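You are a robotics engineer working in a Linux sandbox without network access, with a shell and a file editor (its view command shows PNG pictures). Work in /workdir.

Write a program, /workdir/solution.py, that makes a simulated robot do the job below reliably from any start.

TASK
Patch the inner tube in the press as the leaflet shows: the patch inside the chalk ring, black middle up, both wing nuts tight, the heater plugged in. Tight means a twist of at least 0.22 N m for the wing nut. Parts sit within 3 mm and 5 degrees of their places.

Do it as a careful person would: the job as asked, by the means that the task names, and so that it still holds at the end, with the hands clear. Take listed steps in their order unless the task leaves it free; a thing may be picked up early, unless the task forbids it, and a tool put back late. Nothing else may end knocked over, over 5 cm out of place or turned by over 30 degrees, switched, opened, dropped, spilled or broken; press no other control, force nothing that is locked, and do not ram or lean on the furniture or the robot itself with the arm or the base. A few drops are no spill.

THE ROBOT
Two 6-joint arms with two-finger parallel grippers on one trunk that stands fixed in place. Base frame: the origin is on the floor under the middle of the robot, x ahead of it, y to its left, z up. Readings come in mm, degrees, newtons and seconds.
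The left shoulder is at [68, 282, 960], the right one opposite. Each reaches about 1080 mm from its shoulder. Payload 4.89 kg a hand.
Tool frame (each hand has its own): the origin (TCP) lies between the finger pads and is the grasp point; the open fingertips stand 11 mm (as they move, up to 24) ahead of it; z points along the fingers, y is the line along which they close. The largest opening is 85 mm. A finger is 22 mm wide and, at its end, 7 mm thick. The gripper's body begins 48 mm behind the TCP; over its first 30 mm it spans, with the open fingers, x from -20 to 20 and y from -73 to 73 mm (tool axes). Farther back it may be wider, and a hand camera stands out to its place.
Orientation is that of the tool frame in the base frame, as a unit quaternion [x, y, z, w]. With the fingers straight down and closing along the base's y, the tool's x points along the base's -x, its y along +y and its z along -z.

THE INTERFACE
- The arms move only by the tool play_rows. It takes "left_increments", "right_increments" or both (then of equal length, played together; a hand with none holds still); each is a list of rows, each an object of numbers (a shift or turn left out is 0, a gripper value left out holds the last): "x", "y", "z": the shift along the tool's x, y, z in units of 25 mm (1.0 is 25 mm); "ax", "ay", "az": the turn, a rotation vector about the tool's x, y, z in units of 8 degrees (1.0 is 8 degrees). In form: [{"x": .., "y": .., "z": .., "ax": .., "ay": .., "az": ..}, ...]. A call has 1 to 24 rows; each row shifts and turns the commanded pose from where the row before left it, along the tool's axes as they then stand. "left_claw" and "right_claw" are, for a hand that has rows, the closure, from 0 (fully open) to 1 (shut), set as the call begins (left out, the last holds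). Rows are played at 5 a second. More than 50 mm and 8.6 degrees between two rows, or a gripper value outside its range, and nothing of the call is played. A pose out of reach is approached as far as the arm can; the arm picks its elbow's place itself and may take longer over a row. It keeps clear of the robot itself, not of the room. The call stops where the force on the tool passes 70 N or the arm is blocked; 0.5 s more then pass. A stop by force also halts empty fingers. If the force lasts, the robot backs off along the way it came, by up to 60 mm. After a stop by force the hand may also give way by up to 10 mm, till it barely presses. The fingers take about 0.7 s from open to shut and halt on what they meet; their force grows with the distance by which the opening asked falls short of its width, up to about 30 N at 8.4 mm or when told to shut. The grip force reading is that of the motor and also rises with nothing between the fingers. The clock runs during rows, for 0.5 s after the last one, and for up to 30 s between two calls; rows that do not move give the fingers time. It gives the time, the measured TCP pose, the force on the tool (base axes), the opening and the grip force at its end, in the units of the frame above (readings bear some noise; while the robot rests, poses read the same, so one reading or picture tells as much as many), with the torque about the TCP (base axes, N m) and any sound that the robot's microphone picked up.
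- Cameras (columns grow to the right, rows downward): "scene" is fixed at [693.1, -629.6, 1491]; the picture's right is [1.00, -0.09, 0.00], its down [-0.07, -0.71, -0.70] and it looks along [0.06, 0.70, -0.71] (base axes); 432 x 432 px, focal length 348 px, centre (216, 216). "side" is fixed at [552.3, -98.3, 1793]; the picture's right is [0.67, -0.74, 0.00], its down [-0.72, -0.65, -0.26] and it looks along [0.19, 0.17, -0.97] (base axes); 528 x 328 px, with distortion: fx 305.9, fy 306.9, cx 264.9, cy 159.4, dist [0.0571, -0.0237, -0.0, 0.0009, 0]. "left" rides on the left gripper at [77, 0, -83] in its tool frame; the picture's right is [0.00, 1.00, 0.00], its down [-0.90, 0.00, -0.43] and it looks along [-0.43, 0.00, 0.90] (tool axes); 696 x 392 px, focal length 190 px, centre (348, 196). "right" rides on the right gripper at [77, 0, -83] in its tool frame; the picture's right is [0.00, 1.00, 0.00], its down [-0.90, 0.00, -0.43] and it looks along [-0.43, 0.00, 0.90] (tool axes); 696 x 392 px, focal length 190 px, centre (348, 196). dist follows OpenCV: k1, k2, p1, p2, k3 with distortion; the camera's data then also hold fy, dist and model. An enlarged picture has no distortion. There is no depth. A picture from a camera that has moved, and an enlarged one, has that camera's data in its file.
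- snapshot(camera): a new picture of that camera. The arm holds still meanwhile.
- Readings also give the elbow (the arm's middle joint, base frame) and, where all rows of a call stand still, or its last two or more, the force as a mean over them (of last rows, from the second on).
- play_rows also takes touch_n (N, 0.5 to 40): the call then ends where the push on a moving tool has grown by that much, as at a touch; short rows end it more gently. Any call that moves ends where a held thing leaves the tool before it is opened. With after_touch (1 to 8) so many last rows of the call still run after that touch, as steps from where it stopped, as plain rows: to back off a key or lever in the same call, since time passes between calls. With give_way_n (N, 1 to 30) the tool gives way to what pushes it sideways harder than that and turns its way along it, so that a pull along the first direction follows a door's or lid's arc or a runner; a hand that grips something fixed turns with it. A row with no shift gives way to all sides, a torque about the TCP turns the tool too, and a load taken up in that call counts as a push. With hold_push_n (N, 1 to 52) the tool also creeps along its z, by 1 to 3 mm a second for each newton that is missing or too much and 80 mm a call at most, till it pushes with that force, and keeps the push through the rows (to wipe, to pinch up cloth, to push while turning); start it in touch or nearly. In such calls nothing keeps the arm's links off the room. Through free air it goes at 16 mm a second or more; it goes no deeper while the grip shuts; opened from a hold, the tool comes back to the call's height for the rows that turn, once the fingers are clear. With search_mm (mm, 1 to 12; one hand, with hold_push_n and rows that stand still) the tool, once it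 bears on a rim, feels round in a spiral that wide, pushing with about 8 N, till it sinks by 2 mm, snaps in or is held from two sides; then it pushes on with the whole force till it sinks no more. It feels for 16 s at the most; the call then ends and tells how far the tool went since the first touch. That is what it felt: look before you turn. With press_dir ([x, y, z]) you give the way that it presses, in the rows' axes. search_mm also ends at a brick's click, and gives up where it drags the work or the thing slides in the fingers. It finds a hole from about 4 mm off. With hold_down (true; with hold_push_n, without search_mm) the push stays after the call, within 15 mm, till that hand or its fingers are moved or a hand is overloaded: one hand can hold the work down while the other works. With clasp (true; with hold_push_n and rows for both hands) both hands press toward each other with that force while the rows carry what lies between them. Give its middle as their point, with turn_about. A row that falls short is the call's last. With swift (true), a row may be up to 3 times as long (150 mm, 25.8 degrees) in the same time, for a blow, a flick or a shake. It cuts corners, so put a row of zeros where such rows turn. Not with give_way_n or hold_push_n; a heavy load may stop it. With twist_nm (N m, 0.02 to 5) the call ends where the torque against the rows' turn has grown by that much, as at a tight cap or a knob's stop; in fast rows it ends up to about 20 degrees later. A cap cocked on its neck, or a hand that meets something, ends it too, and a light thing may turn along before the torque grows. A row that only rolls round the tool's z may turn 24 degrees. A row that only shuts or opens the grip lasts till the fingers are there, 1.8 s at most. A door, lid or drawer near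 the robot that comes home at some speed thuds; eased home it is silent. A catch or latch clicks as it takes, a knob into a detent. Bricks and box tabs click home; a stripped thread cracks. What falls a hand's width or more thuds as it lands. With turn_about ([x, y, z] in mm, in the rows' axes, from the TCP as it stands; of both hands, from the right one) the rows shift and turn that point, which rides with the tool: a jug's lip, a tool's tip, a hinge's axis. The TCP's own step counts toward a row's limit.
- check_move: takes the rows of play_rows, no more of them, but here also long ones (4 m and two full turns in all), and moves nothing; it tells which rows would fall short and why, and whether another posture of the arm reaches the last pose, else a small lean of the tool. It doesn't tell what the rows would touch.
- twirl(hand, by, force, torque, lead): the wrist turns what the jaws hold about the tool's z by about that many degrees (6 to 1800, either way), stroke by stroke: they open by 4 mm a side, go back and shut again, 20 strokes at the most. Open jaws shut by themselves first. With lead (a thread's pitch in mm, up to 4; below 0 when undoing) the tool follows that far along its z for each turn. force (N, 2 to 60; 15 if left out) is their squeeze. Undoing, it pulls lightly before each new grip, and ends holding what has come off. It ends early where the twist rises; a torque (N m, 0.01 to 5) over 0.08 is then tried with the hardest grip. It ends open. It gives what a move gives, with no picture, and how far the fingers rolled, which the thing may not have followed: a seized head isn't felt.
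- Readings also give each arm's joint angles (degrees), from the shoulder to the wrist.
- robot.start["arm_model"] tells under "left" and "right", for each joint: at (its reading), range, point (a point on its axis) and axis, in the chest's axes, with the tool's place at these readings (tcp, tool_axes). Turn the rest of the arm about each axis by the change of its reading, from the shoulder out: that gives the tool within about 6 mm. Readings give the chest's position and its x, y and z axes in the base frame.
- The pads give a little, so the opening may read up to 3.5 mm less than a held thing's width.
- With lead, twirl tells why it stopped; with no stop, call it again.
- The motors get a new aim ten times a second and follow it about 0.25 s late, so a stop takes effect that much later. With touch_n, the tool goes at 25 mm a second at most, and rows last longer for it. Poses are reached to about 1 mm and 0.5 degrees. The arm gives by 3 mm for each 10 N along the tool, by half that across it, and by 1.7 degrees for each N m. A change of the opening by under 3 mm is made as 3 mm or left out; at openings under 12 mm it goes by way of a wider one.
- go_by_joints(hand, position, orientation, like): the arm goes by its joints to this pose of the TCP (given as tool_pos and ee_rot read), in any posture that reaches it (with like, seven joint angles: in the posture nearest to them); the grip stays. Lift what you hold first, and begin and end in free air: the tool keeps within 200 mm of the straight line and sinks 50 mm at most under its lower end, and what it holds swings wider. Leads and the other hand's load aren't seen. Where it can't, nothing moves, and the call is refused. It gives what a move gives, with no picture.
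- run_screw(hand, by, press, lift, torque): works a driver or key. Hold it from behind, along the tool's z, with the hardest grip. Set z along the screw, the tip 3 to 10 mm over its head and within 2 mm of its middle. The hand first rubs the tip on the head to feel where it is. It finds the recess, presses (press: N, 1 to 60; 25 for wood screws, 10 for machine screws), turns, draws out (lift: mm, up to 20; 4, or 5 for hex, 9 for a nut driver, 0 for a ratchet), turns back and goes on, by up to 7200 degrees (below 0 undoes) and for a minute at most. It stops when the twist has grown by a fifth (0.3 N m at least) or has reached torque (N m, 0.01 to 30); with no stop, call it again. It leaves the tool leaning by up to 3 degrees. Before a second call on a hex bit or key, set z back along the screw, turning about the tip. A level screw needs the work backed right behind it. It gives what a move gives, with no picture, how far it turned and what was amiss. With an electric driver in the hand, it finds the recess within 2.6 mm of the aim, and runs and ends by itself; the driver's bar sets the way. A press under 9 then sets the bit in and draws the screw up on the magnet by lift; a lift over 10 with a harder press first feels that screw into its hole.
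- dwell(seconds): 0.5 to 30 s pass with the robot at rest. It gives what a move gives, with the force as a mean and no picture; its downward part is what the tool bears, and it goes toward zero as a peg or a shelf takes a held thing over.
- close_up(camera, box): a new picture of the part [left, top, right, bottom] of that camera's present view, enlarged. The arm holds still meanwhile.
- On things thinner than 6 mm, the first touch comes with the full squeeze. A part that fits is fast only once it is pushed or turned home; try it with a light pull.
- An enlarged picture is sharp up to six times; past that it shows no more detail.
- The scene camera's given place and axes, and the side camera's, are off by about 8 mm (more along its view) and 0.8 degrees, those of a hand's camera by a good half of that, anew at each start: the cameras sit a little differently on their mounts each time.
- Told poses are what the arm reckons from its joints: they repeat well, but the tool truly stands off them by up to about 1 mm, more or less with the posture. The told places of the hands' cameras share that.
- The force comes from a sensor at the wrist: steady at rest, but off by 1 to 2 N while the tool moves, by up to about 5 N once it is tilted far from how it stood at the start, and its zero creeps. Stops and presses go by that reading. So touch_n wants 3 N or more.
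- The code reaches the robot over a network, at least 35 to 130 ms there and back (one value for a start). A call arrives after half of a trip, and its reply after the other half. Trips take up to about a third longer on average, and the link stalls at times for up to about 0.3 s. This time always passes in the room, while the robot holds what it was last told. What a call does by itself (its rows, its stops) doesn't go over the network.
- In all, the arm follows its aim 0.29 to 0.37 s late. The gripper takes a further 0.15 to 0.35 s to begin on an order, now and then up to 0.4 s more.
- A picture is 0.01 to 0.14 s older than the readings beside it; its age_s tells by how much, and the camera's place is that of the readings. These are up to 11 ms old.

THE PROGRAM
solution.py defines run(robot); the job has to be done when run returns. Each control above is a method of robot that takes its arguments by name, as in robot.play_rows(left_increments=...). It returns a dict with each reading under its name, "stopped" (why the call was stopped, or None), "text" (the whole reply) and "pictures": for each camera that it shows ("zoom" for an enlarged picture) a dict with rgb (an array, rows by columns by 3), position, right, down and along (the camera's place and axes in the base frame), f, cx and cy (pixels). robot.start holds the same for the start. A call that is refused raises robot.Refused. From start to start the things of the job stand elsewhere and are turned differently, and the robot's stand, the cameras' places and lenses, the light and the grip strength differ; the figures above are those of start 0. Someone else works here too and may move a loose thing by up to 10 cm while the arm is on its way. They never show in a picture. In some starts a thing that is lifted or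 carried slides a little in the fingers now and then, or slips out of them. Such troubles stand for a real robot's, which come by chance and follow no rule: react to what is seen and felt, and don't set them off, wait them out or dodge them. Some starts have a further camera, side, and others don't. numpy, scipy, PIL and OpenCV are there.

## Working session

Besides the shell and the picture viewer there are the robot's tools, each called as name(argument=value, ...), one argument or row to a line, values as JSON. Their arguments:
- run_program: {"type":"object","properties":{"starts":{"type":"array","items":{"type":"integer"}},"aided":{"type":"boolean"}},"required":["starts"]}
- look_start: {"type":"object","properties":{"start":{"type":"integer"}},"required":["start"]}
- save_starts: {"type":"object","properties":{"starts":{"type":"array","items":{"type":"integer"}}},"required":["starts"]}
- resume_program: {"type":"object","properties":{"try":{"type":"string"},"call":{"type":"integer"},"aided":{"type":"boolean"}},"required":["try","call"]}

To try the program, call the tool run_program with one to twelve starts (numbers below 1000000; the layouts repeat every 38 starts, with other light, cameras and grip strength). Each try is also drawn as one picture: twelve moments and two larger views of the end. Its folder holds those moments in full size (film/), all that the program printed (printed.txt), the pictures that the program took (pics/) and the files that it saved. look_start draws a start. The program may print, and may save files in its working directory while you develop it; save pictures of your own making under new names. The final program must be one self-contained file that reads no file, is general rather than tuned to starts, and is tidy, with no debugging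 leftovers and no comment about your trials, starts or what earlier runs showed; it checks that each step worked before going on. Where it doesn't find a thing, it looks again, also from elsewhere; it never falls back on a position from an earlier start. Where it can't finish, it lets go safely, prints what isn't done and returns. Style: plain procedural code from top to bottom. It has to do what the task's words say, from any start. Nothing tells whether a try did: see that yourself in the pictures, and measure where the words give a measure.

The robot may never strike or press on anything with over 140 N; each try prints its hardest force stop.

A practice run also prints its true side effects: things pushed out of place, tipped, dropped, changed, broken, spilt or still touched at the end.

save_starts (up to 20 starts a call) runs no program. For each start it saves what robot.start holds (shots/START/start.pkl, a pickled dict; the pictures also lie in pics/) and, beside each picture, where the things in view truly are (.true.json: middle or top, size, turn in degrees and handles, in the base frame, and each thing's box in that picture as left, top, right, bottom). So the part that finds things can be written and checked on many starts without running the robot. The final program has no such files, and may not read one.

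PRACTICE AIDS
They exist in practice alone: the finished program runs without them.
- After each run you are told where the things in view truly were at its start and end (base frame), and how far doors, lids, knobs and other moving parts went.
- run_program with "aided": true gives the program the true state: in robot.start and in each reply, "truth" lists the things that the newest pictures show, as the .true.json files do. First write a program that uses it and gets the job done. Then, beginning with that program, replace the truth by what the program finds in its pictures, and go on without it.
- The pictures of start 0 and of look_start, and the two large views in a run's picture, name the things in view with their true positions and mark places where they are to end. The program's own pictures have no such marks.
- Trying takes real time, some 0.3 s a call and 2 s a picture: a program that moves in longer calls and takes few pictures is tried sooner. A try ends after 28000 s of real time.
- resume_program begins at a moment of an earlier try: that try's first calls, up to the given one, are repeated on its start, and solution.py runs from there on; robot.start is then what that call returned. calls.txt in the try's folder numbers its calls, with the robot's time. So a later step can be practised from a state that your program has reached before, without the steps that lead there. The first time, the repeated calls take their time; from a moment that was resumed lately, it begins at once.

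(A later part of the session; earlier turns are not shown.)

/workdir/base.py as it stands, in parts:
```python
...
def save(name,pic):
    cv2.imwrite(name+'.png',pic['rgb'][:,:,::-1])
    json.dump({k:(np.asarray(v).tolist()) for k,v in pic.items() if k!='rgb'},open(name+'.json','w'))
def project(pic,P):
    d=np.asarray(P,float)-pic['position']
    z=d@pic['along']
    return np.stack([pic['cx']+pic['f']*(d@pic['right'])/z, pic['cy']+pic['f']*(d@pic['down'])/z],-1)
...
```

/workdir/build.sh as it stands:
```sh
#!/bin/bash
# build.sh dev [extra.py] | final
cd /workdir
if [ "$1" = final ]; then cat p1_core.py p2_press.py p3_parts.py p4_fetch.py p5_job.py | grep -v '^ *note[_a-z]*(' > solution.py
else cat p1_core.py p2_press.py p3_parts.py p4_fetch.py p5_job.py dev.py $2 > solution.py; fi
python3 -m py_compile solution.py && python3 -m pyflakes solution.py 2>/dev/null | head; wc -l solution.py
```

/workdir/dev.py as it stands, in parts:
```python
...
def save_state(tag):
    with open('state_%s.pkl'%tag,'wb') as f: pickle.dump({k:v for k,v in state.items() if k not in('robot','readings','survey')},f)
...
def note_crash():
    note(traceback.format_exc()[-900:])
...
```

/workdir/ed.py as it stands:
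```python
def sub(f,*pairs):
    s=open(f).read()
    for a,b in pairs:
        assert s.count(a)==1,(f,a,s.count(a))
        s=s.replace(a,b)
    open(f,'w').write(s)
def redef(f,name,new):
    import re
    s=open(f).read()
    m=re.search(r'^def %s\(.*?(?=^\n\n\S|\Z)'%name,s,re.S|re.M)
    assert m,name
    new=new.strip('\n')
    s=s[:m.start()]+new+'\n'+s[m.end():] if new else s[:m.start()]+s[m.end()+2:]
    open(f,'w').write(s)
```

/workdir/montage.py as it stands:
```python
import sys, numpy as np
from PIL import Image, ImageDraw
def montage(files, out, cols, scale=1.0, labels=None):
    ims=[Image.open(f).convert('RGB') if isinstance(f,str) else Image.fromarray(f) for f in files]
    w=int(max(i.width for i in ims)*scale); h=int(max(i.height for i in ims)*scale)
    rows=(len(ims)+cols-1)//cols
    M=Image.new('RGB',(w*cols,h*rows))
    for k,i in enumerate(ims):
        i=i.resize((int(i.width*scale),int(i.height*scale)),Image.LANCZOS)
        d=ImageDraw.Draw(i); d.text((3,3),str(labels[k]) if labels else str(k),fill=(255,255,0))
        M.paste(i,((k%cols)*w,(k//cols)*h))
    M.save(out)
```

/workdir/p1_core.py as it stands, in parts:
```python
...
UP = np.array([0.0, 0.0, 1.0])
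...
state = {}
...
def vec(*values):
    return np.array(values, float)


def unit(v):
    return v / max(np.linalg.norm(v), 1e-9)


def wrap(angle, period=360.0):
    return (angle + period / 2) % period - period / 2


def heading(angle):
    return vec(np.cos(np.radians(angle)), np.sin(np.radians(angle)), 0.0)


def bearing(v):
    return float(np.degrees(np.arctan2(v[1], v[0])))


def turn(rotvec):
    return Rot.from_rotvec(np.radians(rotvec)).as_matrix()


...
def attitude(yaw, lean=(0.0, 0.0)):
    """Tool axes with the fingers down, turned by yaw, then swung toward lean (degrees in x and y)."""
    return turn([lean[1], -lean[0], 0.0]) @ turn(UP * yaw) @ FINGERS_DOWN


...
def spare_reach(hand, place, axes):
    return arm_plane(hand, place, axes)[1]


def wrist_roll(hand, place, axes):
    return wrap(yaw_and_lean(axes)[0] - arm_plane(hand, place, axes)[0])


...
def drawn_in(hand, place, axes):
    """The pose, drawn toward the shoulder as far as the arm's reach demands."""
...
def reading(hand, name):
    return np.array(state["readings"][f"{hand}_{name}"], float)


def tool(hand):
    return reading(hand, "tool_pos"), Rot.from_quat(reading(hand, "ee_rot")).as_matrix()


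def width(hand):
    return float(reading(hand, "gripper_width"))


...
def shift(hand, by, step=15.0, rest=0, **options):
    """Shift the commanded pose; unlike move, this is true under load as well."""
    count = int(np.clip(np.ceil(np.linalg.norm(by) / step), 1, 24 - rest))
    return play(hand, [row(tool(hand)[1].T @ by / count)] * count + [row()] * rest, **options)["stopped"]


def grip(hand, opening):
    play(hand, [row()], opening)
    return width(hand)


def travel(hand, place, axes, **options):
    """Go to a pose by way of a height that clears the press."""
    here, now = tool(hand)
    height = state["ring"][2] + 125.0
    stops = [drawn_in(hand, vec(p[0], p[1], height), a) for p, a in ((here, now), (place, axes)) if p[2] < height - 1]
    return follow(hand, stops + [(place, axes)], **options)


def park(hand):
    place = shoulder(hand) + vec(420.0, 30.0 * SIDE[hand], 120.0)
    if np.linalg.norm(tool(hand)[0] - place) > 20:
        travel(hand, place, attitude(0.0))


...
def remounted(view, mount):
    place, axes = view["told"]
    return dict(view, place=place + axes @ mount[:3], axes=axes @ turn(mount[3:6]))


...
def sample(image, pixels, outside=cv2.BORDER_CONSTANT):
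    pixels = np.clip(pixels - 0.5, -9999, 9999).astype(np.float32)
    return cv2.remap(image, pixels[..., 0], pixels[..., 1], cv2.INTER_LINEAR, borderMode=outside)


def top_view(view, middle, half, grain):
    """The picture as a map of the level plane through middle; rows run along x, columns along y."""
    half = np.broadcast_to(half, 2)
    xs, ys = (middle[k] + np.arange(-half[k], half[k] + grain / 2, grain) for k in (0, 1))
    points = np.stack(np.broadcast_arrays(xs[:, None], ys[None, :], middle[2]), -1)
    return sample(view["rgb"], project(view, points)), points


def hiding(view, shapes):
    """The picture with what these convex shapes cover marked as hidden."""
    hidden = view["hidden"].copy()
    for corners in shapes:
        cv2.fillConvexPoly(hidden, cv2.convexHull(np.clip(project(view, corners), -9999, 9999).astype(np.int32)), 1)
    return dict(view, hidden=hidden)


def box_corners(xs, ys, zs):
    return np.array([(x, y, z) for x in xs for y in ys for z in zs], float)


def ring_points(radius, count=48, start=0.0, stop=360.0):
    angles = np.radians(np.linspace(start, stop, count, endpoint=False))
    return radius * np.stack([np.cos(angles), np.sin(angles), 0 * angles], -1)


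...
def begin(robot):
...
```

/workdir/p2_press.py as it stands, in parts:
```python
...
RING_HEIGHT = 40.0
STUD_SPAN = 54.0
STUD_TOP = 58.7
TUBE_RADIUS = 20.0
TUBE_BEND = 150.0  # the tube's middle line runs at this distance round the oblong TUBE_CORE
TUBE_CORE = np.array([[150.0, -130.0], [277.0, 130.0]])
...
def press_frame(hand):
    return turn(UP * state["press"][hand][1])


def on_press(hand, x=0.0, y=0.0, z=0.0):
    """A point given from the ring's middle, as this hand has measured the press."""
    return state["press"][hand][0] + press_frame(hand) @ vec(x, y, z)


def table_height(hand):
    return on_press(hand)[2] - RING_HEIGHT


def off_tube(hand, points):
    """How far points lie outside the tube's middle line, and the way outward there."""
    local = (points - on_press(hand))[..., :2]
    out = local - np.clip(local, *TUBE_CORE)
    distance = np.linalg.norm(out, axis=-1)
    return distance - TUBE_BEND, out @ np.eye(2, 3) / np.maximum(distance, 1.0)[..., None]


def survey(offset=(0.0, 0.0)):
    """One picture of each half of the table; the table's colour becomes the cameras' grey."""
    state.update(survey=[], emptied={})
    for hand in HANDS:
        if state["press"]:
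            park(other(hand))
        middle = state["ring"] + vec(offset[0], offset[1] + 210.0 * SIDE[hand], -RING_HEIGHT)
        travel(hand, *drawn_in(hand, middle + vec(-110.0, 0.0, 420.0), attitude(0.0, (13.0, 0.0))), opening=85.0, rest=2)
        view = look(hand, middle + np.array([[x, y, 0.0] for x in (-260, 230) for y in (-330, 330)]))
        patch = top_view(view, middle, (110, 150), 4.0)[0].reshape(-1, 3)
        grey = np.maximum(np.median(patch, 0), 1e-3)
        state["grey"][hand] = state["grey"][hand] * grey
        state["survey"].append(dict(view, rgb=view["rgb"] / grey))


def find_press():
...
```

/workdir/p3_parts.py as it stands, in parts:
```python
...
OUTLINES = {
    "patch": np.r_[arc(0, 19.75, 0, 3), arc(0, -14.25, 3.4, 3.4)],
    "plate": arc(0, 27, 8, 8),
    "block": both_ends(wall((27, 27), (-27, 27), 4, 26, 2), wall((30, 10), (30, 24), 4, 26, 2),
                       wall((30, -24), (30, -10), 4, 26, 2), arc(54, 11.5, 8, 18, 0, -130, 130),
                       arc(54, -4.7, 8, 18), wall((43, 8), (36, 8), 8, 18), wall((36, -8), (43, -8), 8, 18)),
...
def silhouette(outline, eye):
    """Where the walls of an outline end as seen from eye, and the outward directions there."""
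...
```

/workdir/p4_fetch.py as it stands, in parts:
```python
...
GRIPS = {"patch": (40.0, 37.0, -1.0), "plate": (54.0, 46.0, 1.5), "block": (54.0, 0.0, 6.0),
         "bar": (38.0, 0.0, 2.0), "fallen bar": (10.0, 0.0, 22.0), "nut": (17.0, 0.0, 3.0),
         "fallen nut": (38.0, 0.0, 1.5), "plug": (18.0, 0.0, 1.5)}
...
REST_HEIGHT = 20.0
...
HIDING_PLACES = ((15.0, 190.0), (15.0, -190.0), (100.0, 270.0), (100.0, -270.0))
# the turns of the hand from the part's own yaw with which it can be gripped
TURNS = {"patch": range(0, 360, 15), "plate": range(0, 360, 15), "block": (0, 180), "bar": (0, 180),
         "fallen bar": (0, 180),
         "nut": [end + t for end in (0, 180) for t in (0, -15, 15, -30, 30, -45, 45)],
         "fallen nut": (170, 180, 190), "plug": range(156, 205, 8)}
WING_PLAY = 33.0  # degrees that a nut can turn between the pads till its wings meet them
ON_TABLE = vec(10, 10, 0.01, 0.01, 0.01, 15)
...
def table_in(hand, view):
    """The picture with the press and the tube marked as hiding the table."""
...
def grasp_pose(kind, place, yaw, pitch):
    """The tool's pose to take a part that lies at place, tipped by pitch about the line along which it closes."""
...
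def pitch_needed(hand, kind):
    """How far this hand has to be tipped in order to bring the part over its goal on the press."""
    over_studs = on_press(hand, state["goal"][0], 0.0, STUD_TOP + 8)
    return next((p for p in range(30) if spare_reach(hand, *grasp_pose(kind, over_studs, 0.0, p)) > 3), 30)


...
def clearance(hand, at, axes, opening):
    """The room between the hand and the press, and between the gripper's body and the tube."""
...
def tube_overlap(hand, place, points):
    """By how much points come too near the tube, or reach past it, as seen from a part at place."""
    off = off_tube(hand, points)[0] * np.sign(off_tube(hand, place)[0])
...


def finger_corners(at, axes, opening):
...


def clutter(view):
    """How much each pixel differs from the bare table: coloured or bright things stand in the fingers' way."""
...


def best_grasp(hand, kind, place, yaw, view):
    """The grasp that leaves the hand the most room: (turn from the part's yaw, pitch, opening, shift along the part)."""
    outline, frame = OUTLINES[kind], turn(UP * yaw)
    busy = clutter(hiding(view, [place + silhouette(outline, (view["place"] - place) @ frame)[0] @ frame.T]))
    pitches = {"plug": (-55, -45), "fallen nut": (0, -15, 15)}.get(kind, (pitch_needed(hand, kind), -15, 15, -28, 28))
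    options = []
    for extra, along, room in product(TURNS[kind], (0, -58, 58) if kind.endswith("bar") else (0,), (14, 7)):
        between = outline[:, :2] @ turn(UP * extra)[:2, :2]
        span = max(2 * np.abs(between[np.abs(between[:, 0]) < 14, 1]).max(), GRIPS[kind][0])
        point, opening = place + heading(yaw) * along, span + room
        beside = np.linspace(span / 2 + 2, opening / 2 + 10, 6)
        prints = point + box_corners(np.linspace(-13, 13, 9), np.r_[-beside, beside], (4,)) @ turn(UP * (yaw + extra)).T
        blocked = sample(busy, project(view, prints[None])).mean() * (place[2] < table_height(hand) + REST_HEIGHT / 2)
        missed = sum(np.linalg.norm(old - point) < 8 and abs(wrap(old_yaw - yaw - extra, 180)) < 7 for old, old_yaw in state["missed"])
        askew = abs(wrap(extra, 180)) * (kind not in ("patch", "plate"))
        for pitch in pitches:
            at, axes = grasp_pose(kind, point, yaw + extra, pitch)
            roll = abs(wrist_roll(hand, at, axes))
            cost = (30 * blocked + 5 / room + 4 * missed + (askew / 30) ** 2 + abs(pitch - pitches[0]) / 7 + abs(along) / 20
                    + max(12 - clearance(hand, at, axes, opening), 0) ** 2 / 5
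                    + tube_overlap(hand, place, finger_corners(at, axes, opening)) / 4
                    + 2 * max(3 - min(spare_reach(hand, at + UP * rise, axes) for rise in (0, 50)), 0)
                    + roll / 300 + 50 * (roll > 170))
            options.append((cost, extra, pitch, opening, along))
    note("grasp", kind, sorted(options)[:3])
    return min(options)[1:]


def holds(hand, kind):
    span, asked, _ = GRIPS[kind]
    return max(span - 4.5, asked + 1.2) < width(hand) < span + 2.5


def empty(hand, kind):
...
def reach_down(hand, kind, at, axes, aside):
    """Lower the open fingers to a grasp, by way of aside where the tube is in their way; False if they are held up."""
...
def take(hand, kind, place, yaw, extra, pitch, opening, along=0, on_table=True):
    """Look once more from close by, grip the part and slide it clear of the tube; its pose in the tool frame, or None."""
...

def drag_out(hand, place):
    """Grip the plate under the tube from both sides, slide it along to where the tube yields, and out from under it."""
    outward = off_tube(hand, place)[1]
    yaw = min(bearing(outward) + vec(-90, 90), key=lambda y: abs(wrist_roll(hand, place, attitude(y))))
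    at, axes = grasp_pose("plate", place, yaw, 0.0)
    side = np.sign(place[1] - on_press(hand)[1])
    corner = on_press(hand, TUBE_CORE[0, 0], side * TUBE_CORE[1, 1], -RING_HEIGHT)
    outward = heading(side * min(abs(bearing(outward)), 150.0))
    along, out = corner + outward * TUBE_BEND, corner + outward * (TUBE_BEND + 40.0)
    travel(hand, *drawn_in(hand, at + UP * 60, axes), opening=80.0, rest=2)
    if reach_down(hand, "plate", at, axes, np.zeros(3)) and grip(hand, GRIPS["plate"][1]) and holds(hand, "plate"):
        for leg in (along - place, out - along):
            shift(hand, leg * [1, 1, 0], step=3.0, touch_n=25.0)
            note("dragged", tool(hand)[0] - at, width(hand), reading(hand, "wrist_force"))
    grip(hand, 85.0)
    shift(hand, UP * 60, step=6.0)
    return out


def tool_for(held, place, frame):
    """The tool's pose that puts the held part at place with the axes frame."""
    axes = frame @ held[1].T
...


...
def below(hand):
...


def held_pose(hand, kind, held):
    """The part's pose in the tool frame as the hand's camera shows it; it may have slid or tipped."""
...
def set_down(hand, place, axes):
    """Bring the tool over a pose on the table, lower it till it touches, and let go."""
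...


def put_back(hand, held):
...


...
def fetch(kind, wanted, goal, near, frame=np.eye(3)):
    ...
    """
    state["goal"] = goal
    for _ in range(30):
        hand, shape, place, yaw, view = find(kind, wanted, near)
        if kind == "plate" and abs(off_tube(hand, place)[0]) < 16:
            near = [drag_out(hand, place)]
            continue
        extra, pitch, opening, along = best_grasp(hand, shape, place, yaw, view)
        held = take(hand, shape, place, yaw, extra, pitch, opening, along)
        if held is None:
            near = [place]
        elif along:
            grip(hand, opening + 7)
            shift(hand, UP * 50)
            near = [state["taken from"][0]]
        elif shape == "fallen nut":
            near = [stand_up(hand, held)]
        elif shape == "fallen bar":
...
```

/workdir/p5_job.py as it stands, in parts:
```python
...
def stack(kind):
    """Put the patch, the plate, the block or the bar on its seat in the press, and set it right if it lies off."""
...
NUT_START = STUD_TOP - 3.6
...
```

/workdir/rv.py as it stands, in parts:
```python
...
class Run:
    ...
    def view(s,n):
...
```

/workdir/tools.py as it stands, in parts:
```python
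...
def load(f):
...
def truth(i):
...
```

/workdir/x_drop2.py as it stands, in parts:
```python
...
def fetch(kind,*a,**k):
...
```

View /workdir/m1.png

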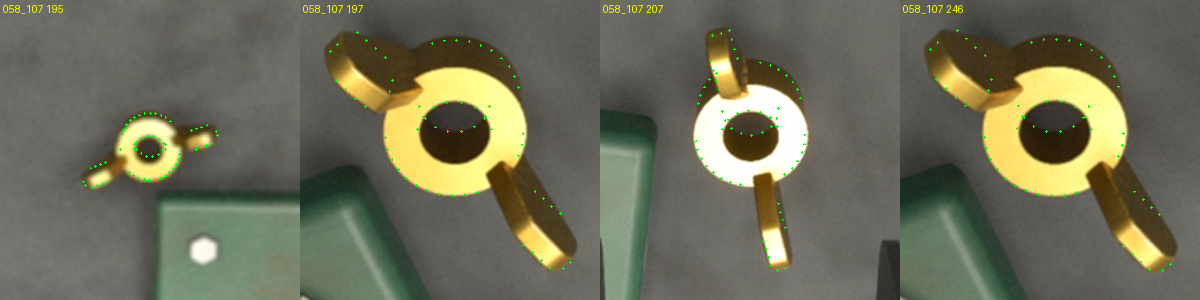

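```bash
cd /workdir && cat t_lay.py; cat tools.py | head -60; ls shots | wc -l; cat rv.py
```

```text
from tools import *
exec(open('p1_core.py').read()+open('p2_press.py').read()+open('p3_parts.py').read())
state['shoulder']={h:vec(60,420*SIDE[h],960) for h in HANDS}
def need(h,p):
    out=unit((p-shoulder(h))[:2])
    for l in range(30):
        if spare_reach(h,p,attitude(0,l*out))>2: return l
    return 99
rings={}
for i in range(38):
    T=truth(i); g=lambda n:[t for t in T if n in t['name']]
    if g('blue lead'): ring=np.array(g('blue lead')[0]['centre'][:2])+(111,-526)
    else:
        p=load(f'shots/{i}/pics/000_scene.png'); im,X,Y=ortho(p,(780,-60),755,(220,300),4); im=im.astype(np.float32)
        m=cv2.GaussianBlur(paint('press',im/np.median(im.reshape(-1,3),0)),(0,0),16); k=np.unravel_index(m.argmax(),m.shape)
        ring=np.array([round((X[k]-690)/50)*50+690,round((Y[k]-35)/50)*50+35])
    rings[i]=ring
    f=lambda p:'%d/%d'%(need('right',p),need('left',p))
    s=f"{i:2d} {ring[0]:.0f},{ring[1]:.0f}{' ' if g('blue lead') else '?'} ring {f(vec(*ring,875))} far {f(vec(ring[0]+54,ring[1],868))} |"
    for n in ('rubber patch','mould plate','heater block','clamp bar','wing nut'):
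        for t in g(n):
            p=vec(*t['centre'][:2],785)
            if need('right',p)>0: s+=f" {n.split()[1]} {f(p)}"
    t=g('heater plug')[0]; e=heading(t['yaw']); p=vec(*t['centre'])-13*e+UP*40
    s+=' plug spare %.0f'%spare_reach('right',p,attitude(t['yaw']-180,55*e[:2]))
    print(s)
import numpy as np, cv2, json, glob, pickle
from PIL import Image
from montage import montage
def load(f):
    d=json.load(open(f[:-3]+'json'))
    for k in ('position','right','down','along'): d[k]=np.array(d[k],float)
    d['rgb']=np.array(Image.open(f).convert('RGB')); return d
def proj(pic,P):
    d=np.asarray(P,float)-pic['position']; z=d@pic['along']
    x,y=d@pic['right']/z,d@pic['down']/z
    if 'dist' in pic:
        k=pic['dist'];r2=x*x+y*y;s=1+k[0]*r2+k[1]*r2*r2+k[4]*r2**3
        x,y=x*s+2*k[2]*x*y+k[3]*(r2+2*x*x),y*s+k[2]*(r2+2*y*y)+2*k[3]*x*y
    return np.stack([pic['cx']+pic['f']*x,pic['cy']+pic.get('fy',pic['f'])*y],-1)
def ortho(pic,c,z,half,res):
    hx,hy=(half,half) if np.isscalar(half) else half
    xs=c[0]+np.arange(hx,-hx,-res); ys=c[1]+np.arange(hy,-hy,-res)
    X,Y=np.meshgrid(xs,ys,indexing='ij')
    uv=proj(pic,np.stack([X,Y,np.full_like(X,z)],-1)).astype(np.float32)
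    return cv2.remap(pic['rgb'],uv[...,0]-0.5,uv[...,1]-0.5,cv2.INTER_LINEAR),X,Y
def truth(i):
    th={}
    for f in glob.glob(f'shots/{i}/pics/*.true.json'):
        for t in json.load(open(f))['things']: th[(t['name'],tuple(t['centre']))]=t
    return list(th.values())
def ortho2(pic,c,z,yaw,half,res,grid=10):
    a=np.radians(yaw); e1=np.array([np.cos(a),np.sin(a)]); e2=np.array([-np.sin(a),np.cos(a)])
    us=np.arange(-half[0],half[0],res); vs=np.arange(half[1],-half[1],-res)
    U,V=np.meshgrid(us,vs)
    P=np.stack([c[0]+U*e1[0]+V*e2[0],c[1]+U*e1[1]+V*e2[1],np.full_like(U,z)],-1)
    uv=proj(pic,P).astype(np.float32)
    im=cv2.remap(pic['rgb'],uv[...,0]-0.5,uv[...,1]-0.5,cv2.INTER_CUBIC)
    if grid:
        o=im.copy()
        for g in range(-200,201,grid):
            x=int(round((g+half[0])/res)); y=int(round((half[1]-g)/res))
            cv2.line(o,(x,0),(x,im.shape[0]),(0,255,255) if g else (255,0,255),1); cv2.line(o,(0,y),(im.shape[1],y),(0,255,255) if g else (255,0,255),1)
        im=cv2.addWeighted(im,0.7,o,0.3,0)
    return im
38
"""offline access to a run's views and fits"""
import glob,pickle,json,sys,os
import numpy as np,cv2
from PIL import Image
from montage import montage
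exec(open('p1_core.py').read()+open('p2_press.py').read()+open('p3_parts.py').read()+open('p4_fetch.py').read()+open('p5_job.py').read())
np.set_printoptions(precision=2,suppress=True,linewidth=200)
def note(*a): pass
def many(f):
    out=[]
    if not os.path.exists(f): return out
    with open(f,'rb') as h:
        while True:
            try: out.append(pickle.load(h))
            except EOFError: return out
class Run:
    def __init__(s,tag):
        s.d=glob.glob('runs/'+tag.replace('_','_start') if '_start' not in tag else 'runs/'+tag)[0]
        s.meta=many(s.d+'/views.pkl'); s.fits=many(s.d+'/fits.pkl'); s.files=sorted(glob.glob(s.d+'/pics/*zoom.png'),key=lambda f:int(os.path.basename(f).split('_')[0]))
        s.idx={m['n']:k for k,m in enumerate(s.meta)}
    def raw(s,n): return np.array(Image.open(s.files[s.idx[n]]).convert('RGB'))
    def view(s,n):
        m=s.meta[s.idx[n]]; return dict(m,rgb=(s.raw(n)/m["grey"]).astype(np.float32),hidden=np.zeros(s.raw(n).shape[:2],np.float32))
    def overlay(s,n,kind=None,pose=None,size=300):
        v=s.view(n); im=s.raw(n)
        if pose is None:
            F=[f for f in s.fits if f['n']==n]
            if not F: return cv2.resize(im,(size*696//392,size))[:,size*152//392:][:,:size].copy()
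            f=max(F,key=lambda f:f['result'][0]); kind=f['kind']; pose=f['result'][1:]
        p,A=pose; px=project(v,p+silhouette(OUTLINES[kind],(v['place']-p)@A)[0]@A.T)
        mid=(px.max(0)+px.min(0))/2; h=max((px.max(0)-px.min(0)).max()/2*1.25,60); sc=size/2/h
        im=cv2.warpAffine(im,np.array([[sc,0,size/2-(mid[0]-.5)*sc],[0,sc,size/2-(mid[1]-.5)*sc]]),(size,size))
        for a in (px-mid)*sc+size/2: cv2.circle(im,tuple(int(c*16) for c in a),14,(0,255,0),-1,shift=4)
        return im
if __name__=='__main__':
    ims=[];lab=[];raw=False
    for a in sys.argv[1:]:
        if a=='raw': raw=True
        elif '_' in a: R=Run(a); t=a
        else: ims.append(R.raw(int(a)) if raw else R.overlay(int(a))); lab.append(t+' '+a)
    montage(ims,'m1.png',min(len(ims),2 if raw else 4),0.8 if raw else 1.0,lab)
```

```bash
cd /workdir && cat > t_map.py <<'E'
from rv import *
from tools import truth
import re
# ring per layout from the end truth of the runs (state_end.pkl)
rings={}
for d in glob.glob('runs/0[3-5]*_start*'):
    i=int(d.split('start')[1])%38
    try:
        st=pickle.load(open(d+'/state_end.pkl','rb'))
        if st['press']: rings[i]=np.round((st['ring'][:2]-(690,35))/50)*50+(690,35)
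    except Exception as e: pass
print(len(rings))
S=1.3; W,H=int(1000*S),int(620*S); im=np.full((H,W,3),255,np.uint8)
def px(p): p=np.asarray(p,float); return np.stack([(520-p[...,1])*S,(330-p[...,0])*S],-1)
def poly(P,c,t=1): cv2.polylines(im,[np.round(px(P)*8).astype(np.int32)],True,c,t,cv2.LINE_AA,3)
sp=ring_points(1.0,120,1.5,361.5)[:,:2]
for r in (130,170): poly(np.where(sp>0,TUBE_CORE[1],TUBE_CORE[0])+sp*r,(0,0,0))
poly([(-75,-90),(75,-90),(75,90),(-75,90)],(0,128,0),2)
shape={'rubber patch':((20,20),(255,128,0)),'mould plate':((27,27),(128,128,128)),'heater block':((65,27),(255,0,0)),'clamp bar':((68,19),(0,0,255)),'wing nut':((19.5,6),(190,160,0)),'heater plug':((26,9),(200,0,200))}
for i,r in rings.items():
    for t in truth(i):
        for n,((a,b),c) in shape.items():
            if n in t['name']:
                p=np.array(t['centre'][:2])-r; R=turn(UP*t['yaw'])[:2,:2]
                P=ring_points(a,24)[:,:2] if a==b else np.array([(a,b),(-a,b),(-a,-b),(a,-b)])
                poly(p+P@R.T,c)
                if n=='wing nut':
                    d=np.linalg.norm(np.maximum(np.abs(p)-(75,90),0)); e=np.linalg.norm(p-np.clip(p,*TUBE_CORE))-150
                    if d<40 or abs(e)<60: print(i,p,t['yaw'],'base',round(d),'tube',round(e))
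Image.fromarray(im).save('m2.png')
R=Run('058_107'); st=pickle.load(open(R.d+'/state_end.pkl','rb'))
ims=[]
for m in R.meta[2:4]+R.meta[7:9]:
    v=remounted(R.view(m['n']),st['mount'][m['hand']]); ring=st['press'][m['hand']][0]
    img,P=top_view(v,ring+UP*-28,(100,110),0.5); img=(np.clip(img*m['grey'],0,255)).astype(np.uint8).copy()
    cv2.rectangle(img,((110-90)*2,(100-75)*2),((110+90)*2,(100+75)*2),(255,0,255),1); ims.append(img)
Image.fromarray(np.concatenate(ims[:3],1)).save('m3.png')
E
python3 t_map.py
```

```text
38
14 [ -95. -108.] 151.0 base 27 tube 95
11 [ -59. -148.] 75.0 base 58 tube 60
3 [-93.  31.] 46.0 base 18 tube 93
7 [ -52. -162.] 5.0 base 72 tube 55
31 [-89. -92.] 112.0 base 14 tube 89
2 [-106.  -53.] -62.0 base 31 tube 106
10 [ -79. -101.] -168.0 base 12 tube 79
28 [ -51. -136.] -95.0 base 46 tube 51
```

View /workdir/m2.png

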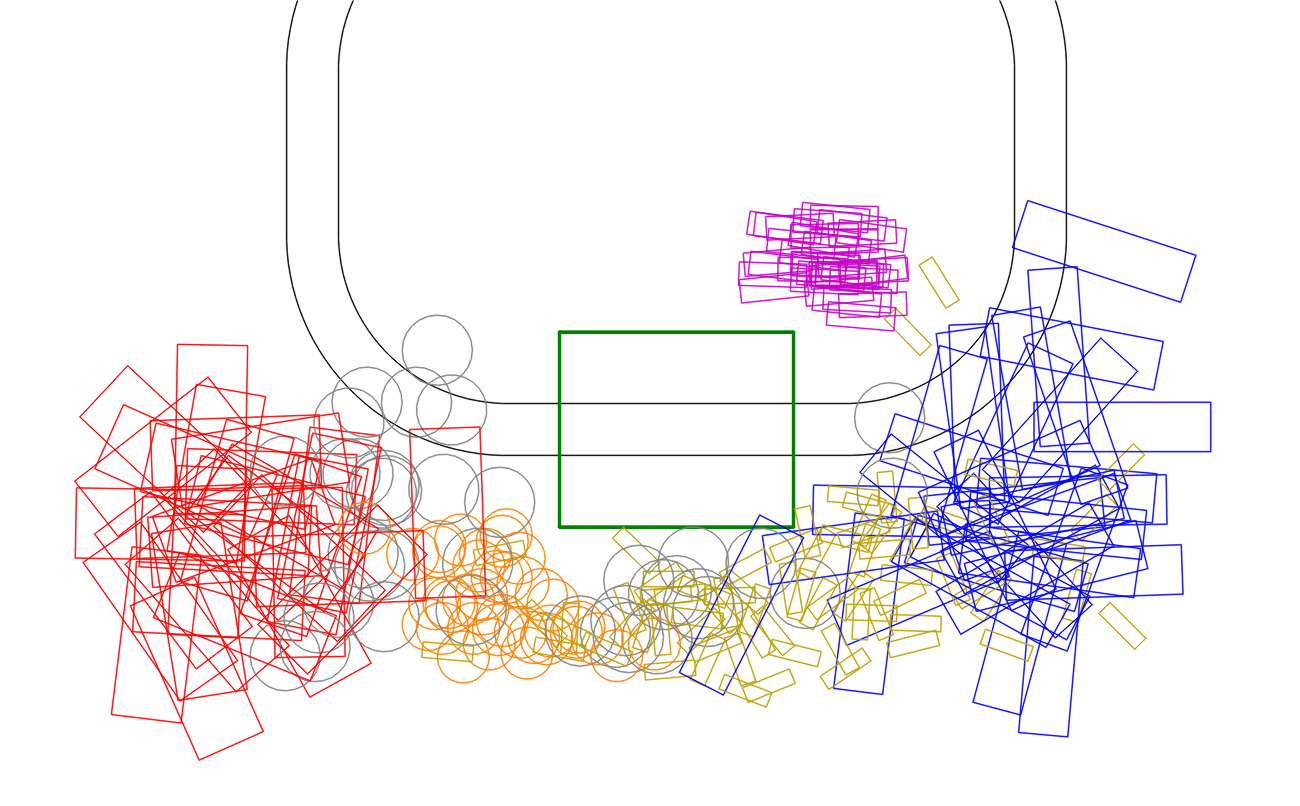

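View /workdir/m3.png

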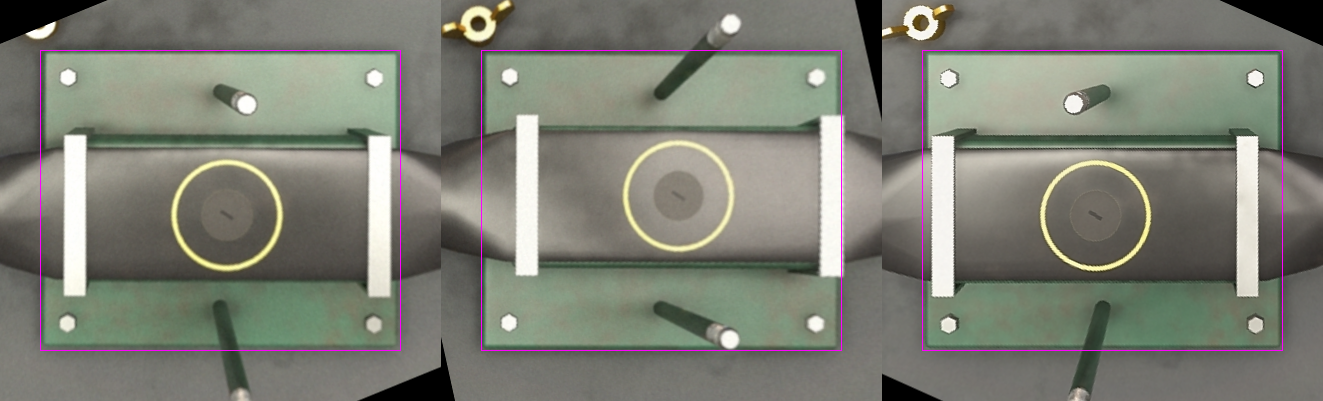

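```bash
cd /workdir && mkdir -p old/v5 && cp p?_*.py old/v5/ && python3 - <<'E'
from ed import *
sub('p2_press.py',
("STUD_SPAN = 54.0\n","BASE = np.array([75.0, 90.0])  # half the length of its sides\nSTUD_SPAN = 54.0\n"),
("def survey(offset", '''def over_base(hand, points):
    """How far the innermost of these points reaches over the edge of the press's base."""
    return max((BASE - np.abs((points - on_press(hand)) @ press_frame(hand))[:, :2]).min(1).max(), 0.0)


def survey(offset'''))
redef('p4_fetch.py','best_grasp','''def best_grasp(hand, kind, place, yaw, view):
    """The grasp with the most room for the hand: (turn from the part's yaw, pitch, opening, shift along the part)."""
    outline, frame = OUTLINES[kind], turn(UP * yaw)
    busy = clutter(hiding(view, [place + silhouette(outline, (view["place"] - place) @ frame)[0] @ frame.T]))
    on_table = place[2] < table_height(hand) + REST_HEIGHT / 2
    cornered = kind == "nut" and over_base(hand, place + ring_points(70.0)) > 0
    turns = range(0, 360, 15) if cornered else TURNS[kind]
    pitches = PITCHES.get(kind, (pitch_needed(hand, kind), -15, 15, -28, 28))
    options = []
    for extra, along, room in product(turns, (0, -58, 58) if kind.endswith("bar") else (0,), (14, 7)):
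        between = outline[:, :2] @ turn(UP * extra)[:2, :2]
        span = max(2 * np.abs(between[np.abs(between[:, 0]) < 14, 1]).max(), GRIPS[kind][0])
        point, opening = place + heading(yaw) * along, span + room
        beside, across = np.linspace(span / 2 + 2, opening / 2 + 10, 6), np.linspace(-13, 13, 9)
        prints, sweep = (point + box_corners(across, ys, (4,)) @ turn(UP * (yaw + extra)).T
                         for ys in (np.r_[-beside, beside], np.linspace(-1, 1, 21) * (opening / 2 + 9)))
        blocked = 30 * sample(busy, project(view, prints[None])).mean() + 3 * over_base(hand, sweep)
        missed = sum(np.linalg.norm(old - point) < 8 and abs(wrap(old_yaw - yaw - extra, 180)) < 7
                     for old, old_yaw in state["missed"])
        askew = abs(wrap(extra, 180)) * (kind not in ("patch", "plate"))
        for pitch in pitches:
            at, axes = grasp_pose(kind, point, yaw + extra, pitch)
            roll = abs(wrist_roll(hand, at, axes))
            cost = (blocked * on_table + 5 / room + 4 * missed
                    + (askew / 30) ** 2 + abs(pitch - pitches[0]) / 7 + abs(along) / 20
                    + max(12 - clearance(hand, at, axes, opening), 0) ** 2 / 5
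                    + tube_overlap(hand, place, finger_corners(at, axes, opening)) / 4
                    + 2 * max(3 - min(spare_reach(hand, at + UP * rise, axes) for rise in (0, 50)), 0)
                    + roll / 300 + 50 * (roll > 170))
            options.append((cost, extra, pitch, opening, along))
    note("grasp", kind, sorted(options)[:3])
    return min(options)[1:]
''')
redef('p4_fetch.py','drag_out','''def drag(hand, kind, place, yaw, pitch, opening, legs):
    """Grip a part where it lies, slide it over the table leg by leg, and let go; returns where it is left."""
    at, axes = grasp_pose(kind, place, yaw, pitch)
    travel(hand, *drawn_in(hand, at + UP * 60, axes), opening=opening, rest=2)
    if reach_down(hand, kind, at, axes, np.zeros(3)) and grip(hand, GRIPS[kind][1]) > GRIPS[kind][0] - 4.5:
        for leg in legs:
            shift(hand, leg, step=3.0, touch_n=25.0)
            place = place + leg
            note("dragged", tool(hand)[0] - at, width(hand), reading(hand, "wrist_force"))
    else:
        state["missed"].append((place, yaw))
    grip(hand, opening + 5)
    shift(hand, UP * 60, step=6.0)
    return place


def drag_out(hand, place):
    """Straddle the plate under the tube, slide it along to where the tube yields, and out from under it."""
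    outward = off_tube(hand, place)[1]
    yaw = min(bearing(outward) + vec(-90, 90), key=lambda y: abs(wrist_roll(hand, place, attitude(y))))
    side = np.sign(place[1] - on_press(hand)[1])
    corner = on_press(hand, TUBE_CORE[0, 0], side * TUBE_CORE[1, 1], -RING_HEIGHT)
    outward = heading(side * min(abs(bearing(outward)), 150.0))
    legs = (corner + outward * TUBE_BEND - place) * [1, 1, 0], outward * 40.0
    return drag(hand, "plate", place, yaw, 0.0, 80.0, legs)
''')
sub('p4_fetch.py',
('''# the turns of the hand from the part's own yaw with which it can be gripped
TURNS = {"patch": range(0, 360, 15), "plate": range(0, 360, 15), "block": (0, 180), "bar": (0, 180),
         "fallen bar": (0, 180),
         "nut": [end + t for end in (0, 180) for t in (0, -15, 15, -30, 30, -45, 45)],
         "fallen nut": (170, 180, 190), "plug": range(156, 205, 8)}
''','''# the turns of the hand from the part's own yaw, and the pitches, with which it can be gripped
TURNS = {"patch": range(0, 360, 15), "plate": range(0, 360, 15),
         "block": (0, 180), "bar": (0, 180), "fallen bar": (0, 180),
         "nut": (*range(-45, 46, 15), *range(135, 226, 15)), "fallen nut": (170, 180, 190),
         "plug": range(156, 205, 8)}
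PITCHES = {"plug": (-55, -45), "fallen nut": (0, -15, 15)}
'''),
('''        held = take(hand, shape, place, yaw, extra, pitch, opening, along)
        if held is None:''','''        if shape == "nut" and abs(wrap(extra, 180)) > 45:
            away = unit((place - on_press(hand)) * [1, 1, 0])
            near = [drag(hand, shape, place, yaw + extra, pitch, opening, [away * 45 + UP * 1.5])]
            continue
        held = take(hand, shape, place, yaw, extra, pitch, opening, along)
        if held is None:'''))
E
cat > t_corner.py <<'E'
from rv import *
R=Run('058_107'); st=pickle.load(open(R.d+'/state_end.pkl','rb')); state.update(st); state['nuts']=state['nuts'][:1]; state['missed']=[]; state['goal']=vec(-54,0,63)
v=R.view(195); blank=dict(v,rgb=np.ones_like(v['rgb']))
def note(*a): print('   ',[tuple(round(float(x),1) for x in o) for o in a[2]])
print('real'); best_grasp('right','nut',vec(651.3,-106.8,740.1),111.5,table_in('right',v))
for x,y,yaw in [(-93,31,46),(-79,-101,-168),(-95,-108,151),(-106,-53,-62),(-51,-136,-95),(-88,0,90),(-88,0,70),(-88,0,45),(-88,0,0),(-100,0,90),(-115,0,90),(-130,0,90),(-140,0,90),(-90,-60,90),(-90,-60,110),(-100,-60,90),(-55,-105,0)]:
    print(x,y,yaw,end=''); best_grasp('right','nut',on_press('right',x,y,-40),yaw,blank)
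E
python3 t_corner.py
```

```text
real
-93 31 46-79 -101 -168-95 -108 151-106 -53 -62-51 -136 -95-88 0 90-88 0 70-88 0 45-88 0 0-100 0 90-115 0 90-130 0 90-140 0 90-90 -60 90-90 -60 110-100 -60 90-55 -105 0
```

```bash
cd /workdir && sed -i 's/^print(.real.)/import rv; rv.note=note\nprint("real")/' t_corner.py && python3 t_corner.py
```

```text
real
    [(7.5, 285.0, 0.0, 52.0, 0.0), (8.0, 105.0, 0.0, 52.0, 0.0), (8.4, 255.0, 0.0, 52.0, 0.0)]
-93 31 46    [(4.8, 315.0, 15.0, 42.4, 0.0), (5.2, 315.0, 15.0, 35.4, 0.0), (5.3, 135.0, -15.0, 42.4, 0.0)]
-79 -101 -168    [(4.3, 225.0, 0.0, 42.4, 0.0), (5.5, 225.0, 0.0, 35.4, 0.0), (5.6, 210.0, 0.0, 25.3, 0.0)]
-95 -108 151    [(0.5, 180.0, 0.0, 31.0, 0.0), (0.7, 195.0, 0.0, 31.0, 0.0), (0.8, 165.0, 0.0, 31.0, 0.0)]
-106 -53 -62    [(3.1, 135.0, 0.0, 35.4, 0.0), (3.7, 150.0, 15.0, 32.3, 0.0), (3.8, 150.0, 0.0, 32.3, 0.0)]
-51 -136 -95    [(1.8, 180.0, 0.0, 24.0, 0.0), (1.9, 0.0, 0.0, 24.0, 0.0), (2.2, 195.0, 0.0, 24.0, 0.0)]
-88 0 90    [(12.1, 270.0, 15.0, 53.0, 0.0), (12.5, 90.0, -15.0, 53.0, 0.0), (13.9, 270.0, 15.0, 46.0, 0.0)]
-88 0 70    [(20.0, 285.0, 15.0, 52.0, 0.0), (20.4, 105.0, -15.0, 52.0, 0.0), (22.0, 285.0, 28.0, 52.0, 0.0)]
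-88 0 45    [(7.6, 315.0, 15.0, 42.4, 0.0), (8.0, 135.0, -15.0, 42.4, 0.0), (8.3, 315.0, 15.0, 35.4, 0.0)]
-88 0 0    [(5.7, 0.0, 15.0, 31.0, 0.0), (6.0, 0.0, 15.0, 24.0, 0.0), (6.1, 180.0, -15.0, 31.0, 0.0)]
-100 0 90    [(8.8, 285.0, 15.0, 52.0, 0.0), (8.9, 255.0, 15.0, 52.0, 0.0), (9.1, 285.0, 15.0, 45.0, 0.0)]
-115 0 90    [(4.8, 315.0, 15.0, 42.4, 0.0), (5.0, 225.0, 15.0, 42.4, 0.0), (5.0, 300.0, 0.0, 48.4, 0.0)]
-130 0 90    [(3.2, 225.0, 0.0, 42.4, 0.0), (3.3, 315.0, 0.0, 42.4, 0.0), (3.4, 45.0, 0.0, 42.4, 0.0)]
-140 0 90    [(2.7, 315.0, 0.0, 42.4, 0.0), (2.8, 225.0, 0.0, 42.4, 0.0), (3.0, 45.0, 0.0, 42.4, 0.0)]
-90 -60 90    [(11.6, 270.0, 15.0, 53.0, 0.0), (11.9, 270.0, 15.0, 46.0, 0.0), (12.0, 90.0, -15.0, 53.0, 0.0)]
-90 -60 110    [(10.2, 255.0, 15.0, 52.0, 0.0), (10.7, 255.0, 15.0, 45.0, 0.0), (10.7, 75.0, -15.0, 52.0, 0.0)]
-100 -60 90    [(0.6, 0.0, 0.0, 31.0, 0.0), (0.9, 0.0, 0.0, 24.0, 0.0), (1.1, 345.0, 0.0, 24.0, 0.0)]
-55 -105 0    [(17.8, 75.0, 0.0, 45.0, 0.0), (19.4, 75.0, 0.0, 52.0, 0.0), (20.5, 75.0, 15.0, 45.0, 0.0)]
```

```bash
cd /workdir && cat > x_corner.py <<'E'

import random
random.seed(os.urandom(8))
def run(robot):
    begin(robot)
    try:
        find_press()
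        for step in ("patch","plate","block","bar"):
            stack(step); state["done"].append(step)
        note("STEP corner")
        hand,held=fetch('nut','right',vec(-54,0,NUT_START+8),[])
        for trial in range(4):
            if held is None: hand,held=fetch('nut','right',vec(-54,0,NUT_START+8),[below(hand)]); continue
            x,y,yaw=-random.uniform(86,100),random.choice([0,random.uniform(-85,60)]),90+random.uniform(-30,30)
            spot=on_press(hand,-150,y,-40)
            held=held_pose(hand,'nut',held)
            f=min((turn(UP*(yaw+k)) for k in (0,180)),key=lambda f:abs(wrist_roll(hand,*tool_for(held,spot,f))))
            set_down(hand,*tool_for(held,spot,f))
            drag(hand,'nut',spot,0.0,15.0,53.0,[vec(150+x,0,1.5)])
            note('TRIAL',x,y,yaw)
            hand,held=fetch('nut','right',vec(-54,0,NUT_START+8),[on_press(hand,x,y,-40)])
        if held is not None: put_back(hand,held)
        park(hand)
    except Exception: note_crash()
    save_state('end')
E
./build.sh dev x_corner.py
```

```text
1485 solution.py
```

run_program(
  starts=[28,4,31,10,5,8],
  aided=true,
)

```text
start 28: the program ran to its end; ended at 449 s after 244 calls; force stops 0; side effects: none; picture: runs/059_start28/film.png
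truly, at the start (base frame, mm): rubber patch middle [538.0, 110.0, 761.0], turned -87.0 degrees; round mould plate middle [587.0, -30.0, 744.0], turned -20.0 degrees; heater block middle [567.0, 292.0, 762.0], turned -45.0 degrees; clamp bar middle [703.0, -272.0, 745.0], turned 19.0 degrees; wing nut middle [618.0, -151.0, 750.0], turned 5.0 degrees; wing nut middle [639.0, -101.0, 750.0], turned -95.0 degrees; heater plug middle [833.0, -61.0, 749.0], turned 84.0 degrees; blue plug middle [676.0, 538.0, 746.0], turned -90.0 degrees; patch rest middle [538.0, 110.0, 750.0], turned -87.0 degrees; blue plug middle [676.0, 584.0, 746.0], turned -90.0 degrees; blue lead middle [579.0, 561.0, 743.0]; orange plug middle [676.0, 636.0, 746.0], turned -90.0 degrees
truly, at the end (base frame, mm): rubber patch middle [691.0, 35.0, 781.0], turned -131.0 degrees; round mould plate middle [690.0, 35.0, 787.0], turned -45.0 degrees; heater block middle [690.0, 35.0, 813.0], turned -90.0 degrees; clamp bar middle [691.0, 35.0, 822.0], turned 90.0 degrees; wing nut middle [596.0, -35.0, 750.0], turned -93.0 degrees; wing nut middle [540.0, 85.0, 750.0], turned -79.0 degrees; heater plug middle [833.0, -61.0, 749.0], turned 84.0 degrees; blue lead middle [579.0, 561.0, 743.0]; blue plug middle [676.0, 538.0, 746.0], turned -90.0 degrees; orange lead middle [579.0, 659.0, 743.0]; blue plug middle [676.0, 584.0, 746.0], turned -90.0 degrees; orange plug middle [676.0, 636.0, 746.0], turned -90.0 degrees

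start 4: the program ran to its end; ended at 514 s after 260 calls; force stops 0; side effects: none; picture: runs/059_start4/film.png
truly, at the start (base frame, mm): rubber patch middle [540.0, 226.0, 761.0], turned -110.0 degrees; round mould plate middle [695.0, 287.0, 744.0], turned -24.0 degrees; heater block middle [658.0, 412.0, 762.0], turned 66.0 degrees; clamp bar middle [577.0, -214.0, 745.0], turned 62.0 degrees; wing nut middle [562.0, 43.0, 750.0], turned 95.0 degrees; wing nut middle [505.0, 40.0, 750.0], turned 95.0 degrees; heater plug middle [777.0, -107.0, 749.0], turned 85.0 degrees; patch rest middle [540.0, 226.0, 750.0], turned -110.0 degrees; blue plug middle [676.0, 538.0, 746.0], turned -90.0 degrees
truly, at the end (base frame, mm): rubber patch middle [690.0, 35.0, 781.0], turned -150.0 degrees; round mould plate middle [691.0, 35.0, 787.0], turned 14.0 degrees; heater block middle [690.0, 35.0, 813.0], turned 90.0 degrees; clamp bar middle [690.0, 35.0, 822.0], turned 90.0 degrees; wing nut middle [606.0, 46.0, 750.0], turned 67.0 degrees; wing nut middle [595.0, 81.0, 750.0], turned -26.0 degrees; heater plug middle [777.0, -107.0, 749.0], turned 85.0 degrees; blue lead middle [579.0, 561.0, 743.0]; patch rest middle [540.0, 226.0, 750.0], turned -110.0 degrees; orange lead middle [579.0, 659.0, 743.0]

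start 31: the program ran to its end; ended at 534 s after 264 calls; force stops 0; side effects: none; picture: runs/059_start31/film.png
truly, at the start (base frame, mm): rubber patch middle [584.0, 62.0, 761.0], turned -105.0 degrees; round mould plate middle [600.0, -39.0, 744.0], turned 87.0 degrees; heater block middle [651.0, 274.0, 762.0], turned 161.0 degrees; clamp bar middle [618.0, -201.0, 745.0], turned -67.0 degrees; wing nut middle [651.0, -107.0, 750.0], turned 112.0 degrees; wing nut middle [647.0, -309.0, 750.0], turned -99.0 degrees; heater plug middle [903.0, -144.0, 749.0], turned 89.0 degrees; patch rest middle [584.0, 62.0, 750.0], turned -105.0 degrees
truly, at the end (base frame, mm): rubber patch middle [740.0, -15.0, 781.0], turned -138.0 degrees; round mould plate middle [740.0, -16.0, 787.0], turned 61.0 degrees; heater block middle [739.0, -15.0, 813.0], turned 90.0 degrees; clamp bar middle [740.0, -15.0, 822.0], turned -90.0 degrees; wing nut middle [604.0, -25.0, 750.0], turned 77.0 degrees; wing nut middle [647.0, -309.0, 750.0], turned -99.0 degrees; heater plug middle [903.0, -144.0, 749.0], turned 89.0 degrees; blue lead middle [629.0, 511.0, 743.0]; orange lead middle [629.0, 609.0, 743.0]; blue plug middle [726.0, 488.0, 746.0], turned -90.0 degrees; blue plug middle [726.0, 534.0, 746.0], turned -90.0 degrees; orange plug middle [726.0, 586.0, 746.0], turned -90.0 degrees

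start 10: the program ran to its end; ended at 1275 s after 673 calls; force stops 1, the hardest at 70 N; side effects: none; picture: runs/059_start10/film.png
truly, at the start (base frame, mm): rubber patch middle [675.0, 52.0, 761.0], turned -99.0 degrees; round mould plate middle [696.0, 260.0, 744.0], turned 14.0 degrees; heater block middle [696.0, 367.0, 762.0], turned 68.0 degrees; clamp bar middle [779.0, -171.0, 745.0], turned 51.0 degrees; wing nut middle [745.0, 171.0, 750.0], turned -79.0 degrees; wing nut middle [761.0, -66.0, 750.0], turned -168.0 degrees; heater plug middle [967.0, -79.0, 749.0], turned 88.0 degrees; patch rest middle [675.0, 52.0, 750.0], turned -99.0 degrees; blue lead middle [729.0, 561.0, 743.0]
truly, at the end (base frame, mm): rubber patch middle [842.0, 33.0, 781.0], turned -120.0 degrees; round mould plate middle [851.0, 20.0, 787.0], turned 10.0 degrees; heater block middle [841.0, 34.0, 813.0], turned 90.0 degrees; clamp bar middle [841.0, 35.0, 822.0], turned 91.0 degrees; wing nut middle [752.0, 68.0, 748.0], turned -79.0 degrees; wing nut middle [739.0, 41.0, 753.0], turned -155.0 degrees; heater plug middle [967.0, -79.0, 749.0], turned 88.0 degrees; patch rest middle [705.0, 39.0, 750.0], turned -90.0 degrees; punctured inner tube middle [1053.0, 35.0, 760.0]; heater lead middle [1041.0, -96.0, 744.0]; blue lead middle [729.0, 561.0, 743.0]

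start 5: the program ran to its end; ended at 452 s after 242 calls; force stops 0; side effects: none; picture: runs/059_start5/film.png
truly, at the start (base frame, mm): rubber patch middle [605.0, -70.0, 761.0], turned -121.0 degrees; round mould plate middle [637.0, -12.0, 744.0], turned -83.0 degrees; heater block middle [673.0, 134.0, 762.0], turned -120.0 degrees; clamp bar middle [643.0, -425.0, 745.0], turned 42.0 degrees; wing nut middle [589.0, -143.0, 750.0], turned 162.0 degrees; wing nut middle [543.0, -236.0, 750.0], turned 112.0 degrees; heater plug middle [891.0, -308.0, 749.0], turned 93.0 degrees; heater lead middle [960.0, -303.0, 744.0]; patch rest middle [605.0, -70.0, 750.0], turned -121.0 degrees; blue lead middle [629.0, 361.0, 743.0]; blue plug middle [726.0, 338.0, 746.0], turned -90.0 degrees; punctured inner tube middle [953.0, -165.0, 760.0]; leaflet middle [1098.0, -215.0, 1033.0], turned -89.0 degrees
truly, at the end (base frame, mm): rubber patch middle [740.0, -165.0, 781.0], turned -138.0 degrees; round mould plate middle [740.0, -165.0, 787.0], turned -109.0 degrees; heater block middle [740.0, -166.0, 813.0], turned -90.0 degrees; clamp bar middle [739.0, -166.0, 822.0], turned 90.0 degrees; wing nut middle [648.0, -199.0, 750.0], turned 163.0 degrees; wing nut middle [647.0, -140.0, 750.0], turned 81.0 degrees; heater plug middle [891.0, -308.0, 749.0], turned 93.0 degrees; orange lead middle [629.0, 459.0, 743.0]; blue lead middle [629.0, 361.0, 743.0]; orange plug middle [726.0, 436.0, 746.0], turned -90.0 degrees; orange plug middle [726.0, 482.0, 746.0], turned -90.0 degrees; blue plug middle [726.0, 384.0, 746.0], turned -90.0 degrees; purple plug middle [726.0, 534.0, 746.0], turned -90.0 degrees; blue plug middle [726.0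, 338.0, 746.0], turned -90.0 degrees

start 8: the program ran to its end; ended at 511 s after 257 calls; force stops 0; side effects: none; picture: runs/059_start8/film.png
truly, at the start (base frame, mm): rubber patch middle [744.0, 82.0, 761.0], turned -102.0 degrees; round mould plate middle [724.0, -36.0, 744.0], turned 0.0 degrees; heater block middle [704.0, 225.0, 762.0], turned 29.0 degrees; clamp bar middle [777.0, -325.0, 745.0], turned 96.0 degrees; wing nut middle [915.0, -243.0, 750.0], turned -136.0 degrees; wing nut middle [772.0, -386.0, 750.0], turned -45.0 degrees; heater plug middle [989.0, -215.0, 749.0], turned 82.0 degrees; patch rest middle [744.0, 82.0, 750.0], turned -102.0 degrees
truly, at the end (base frame, mm): rubber patch middle [841.0, -65.0, 781.0], turned -131.0 degrees; round mould plate middle [841.0, -65.0, 787.0], turned -27.0 degrees; heater block middle [840.0, -66.0, 813.0], turned 90.0 degrees; clamp bar middle [839.0, -65.0, 822.0], turned 90.0 degrees; wing nut middle [915.0, -243.0, 750.0], turned -136.0 degrees; wing nut middle [708.0, -63.0, 750.0], turned -74.0 degrees; heater plug middle [989.0, -215.0, 749.0], turned 82.0 degrees; blue lead middle [729.0, 461.0, 743.0]; orange lead middle [729.0, 559.0, 743.0]
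```

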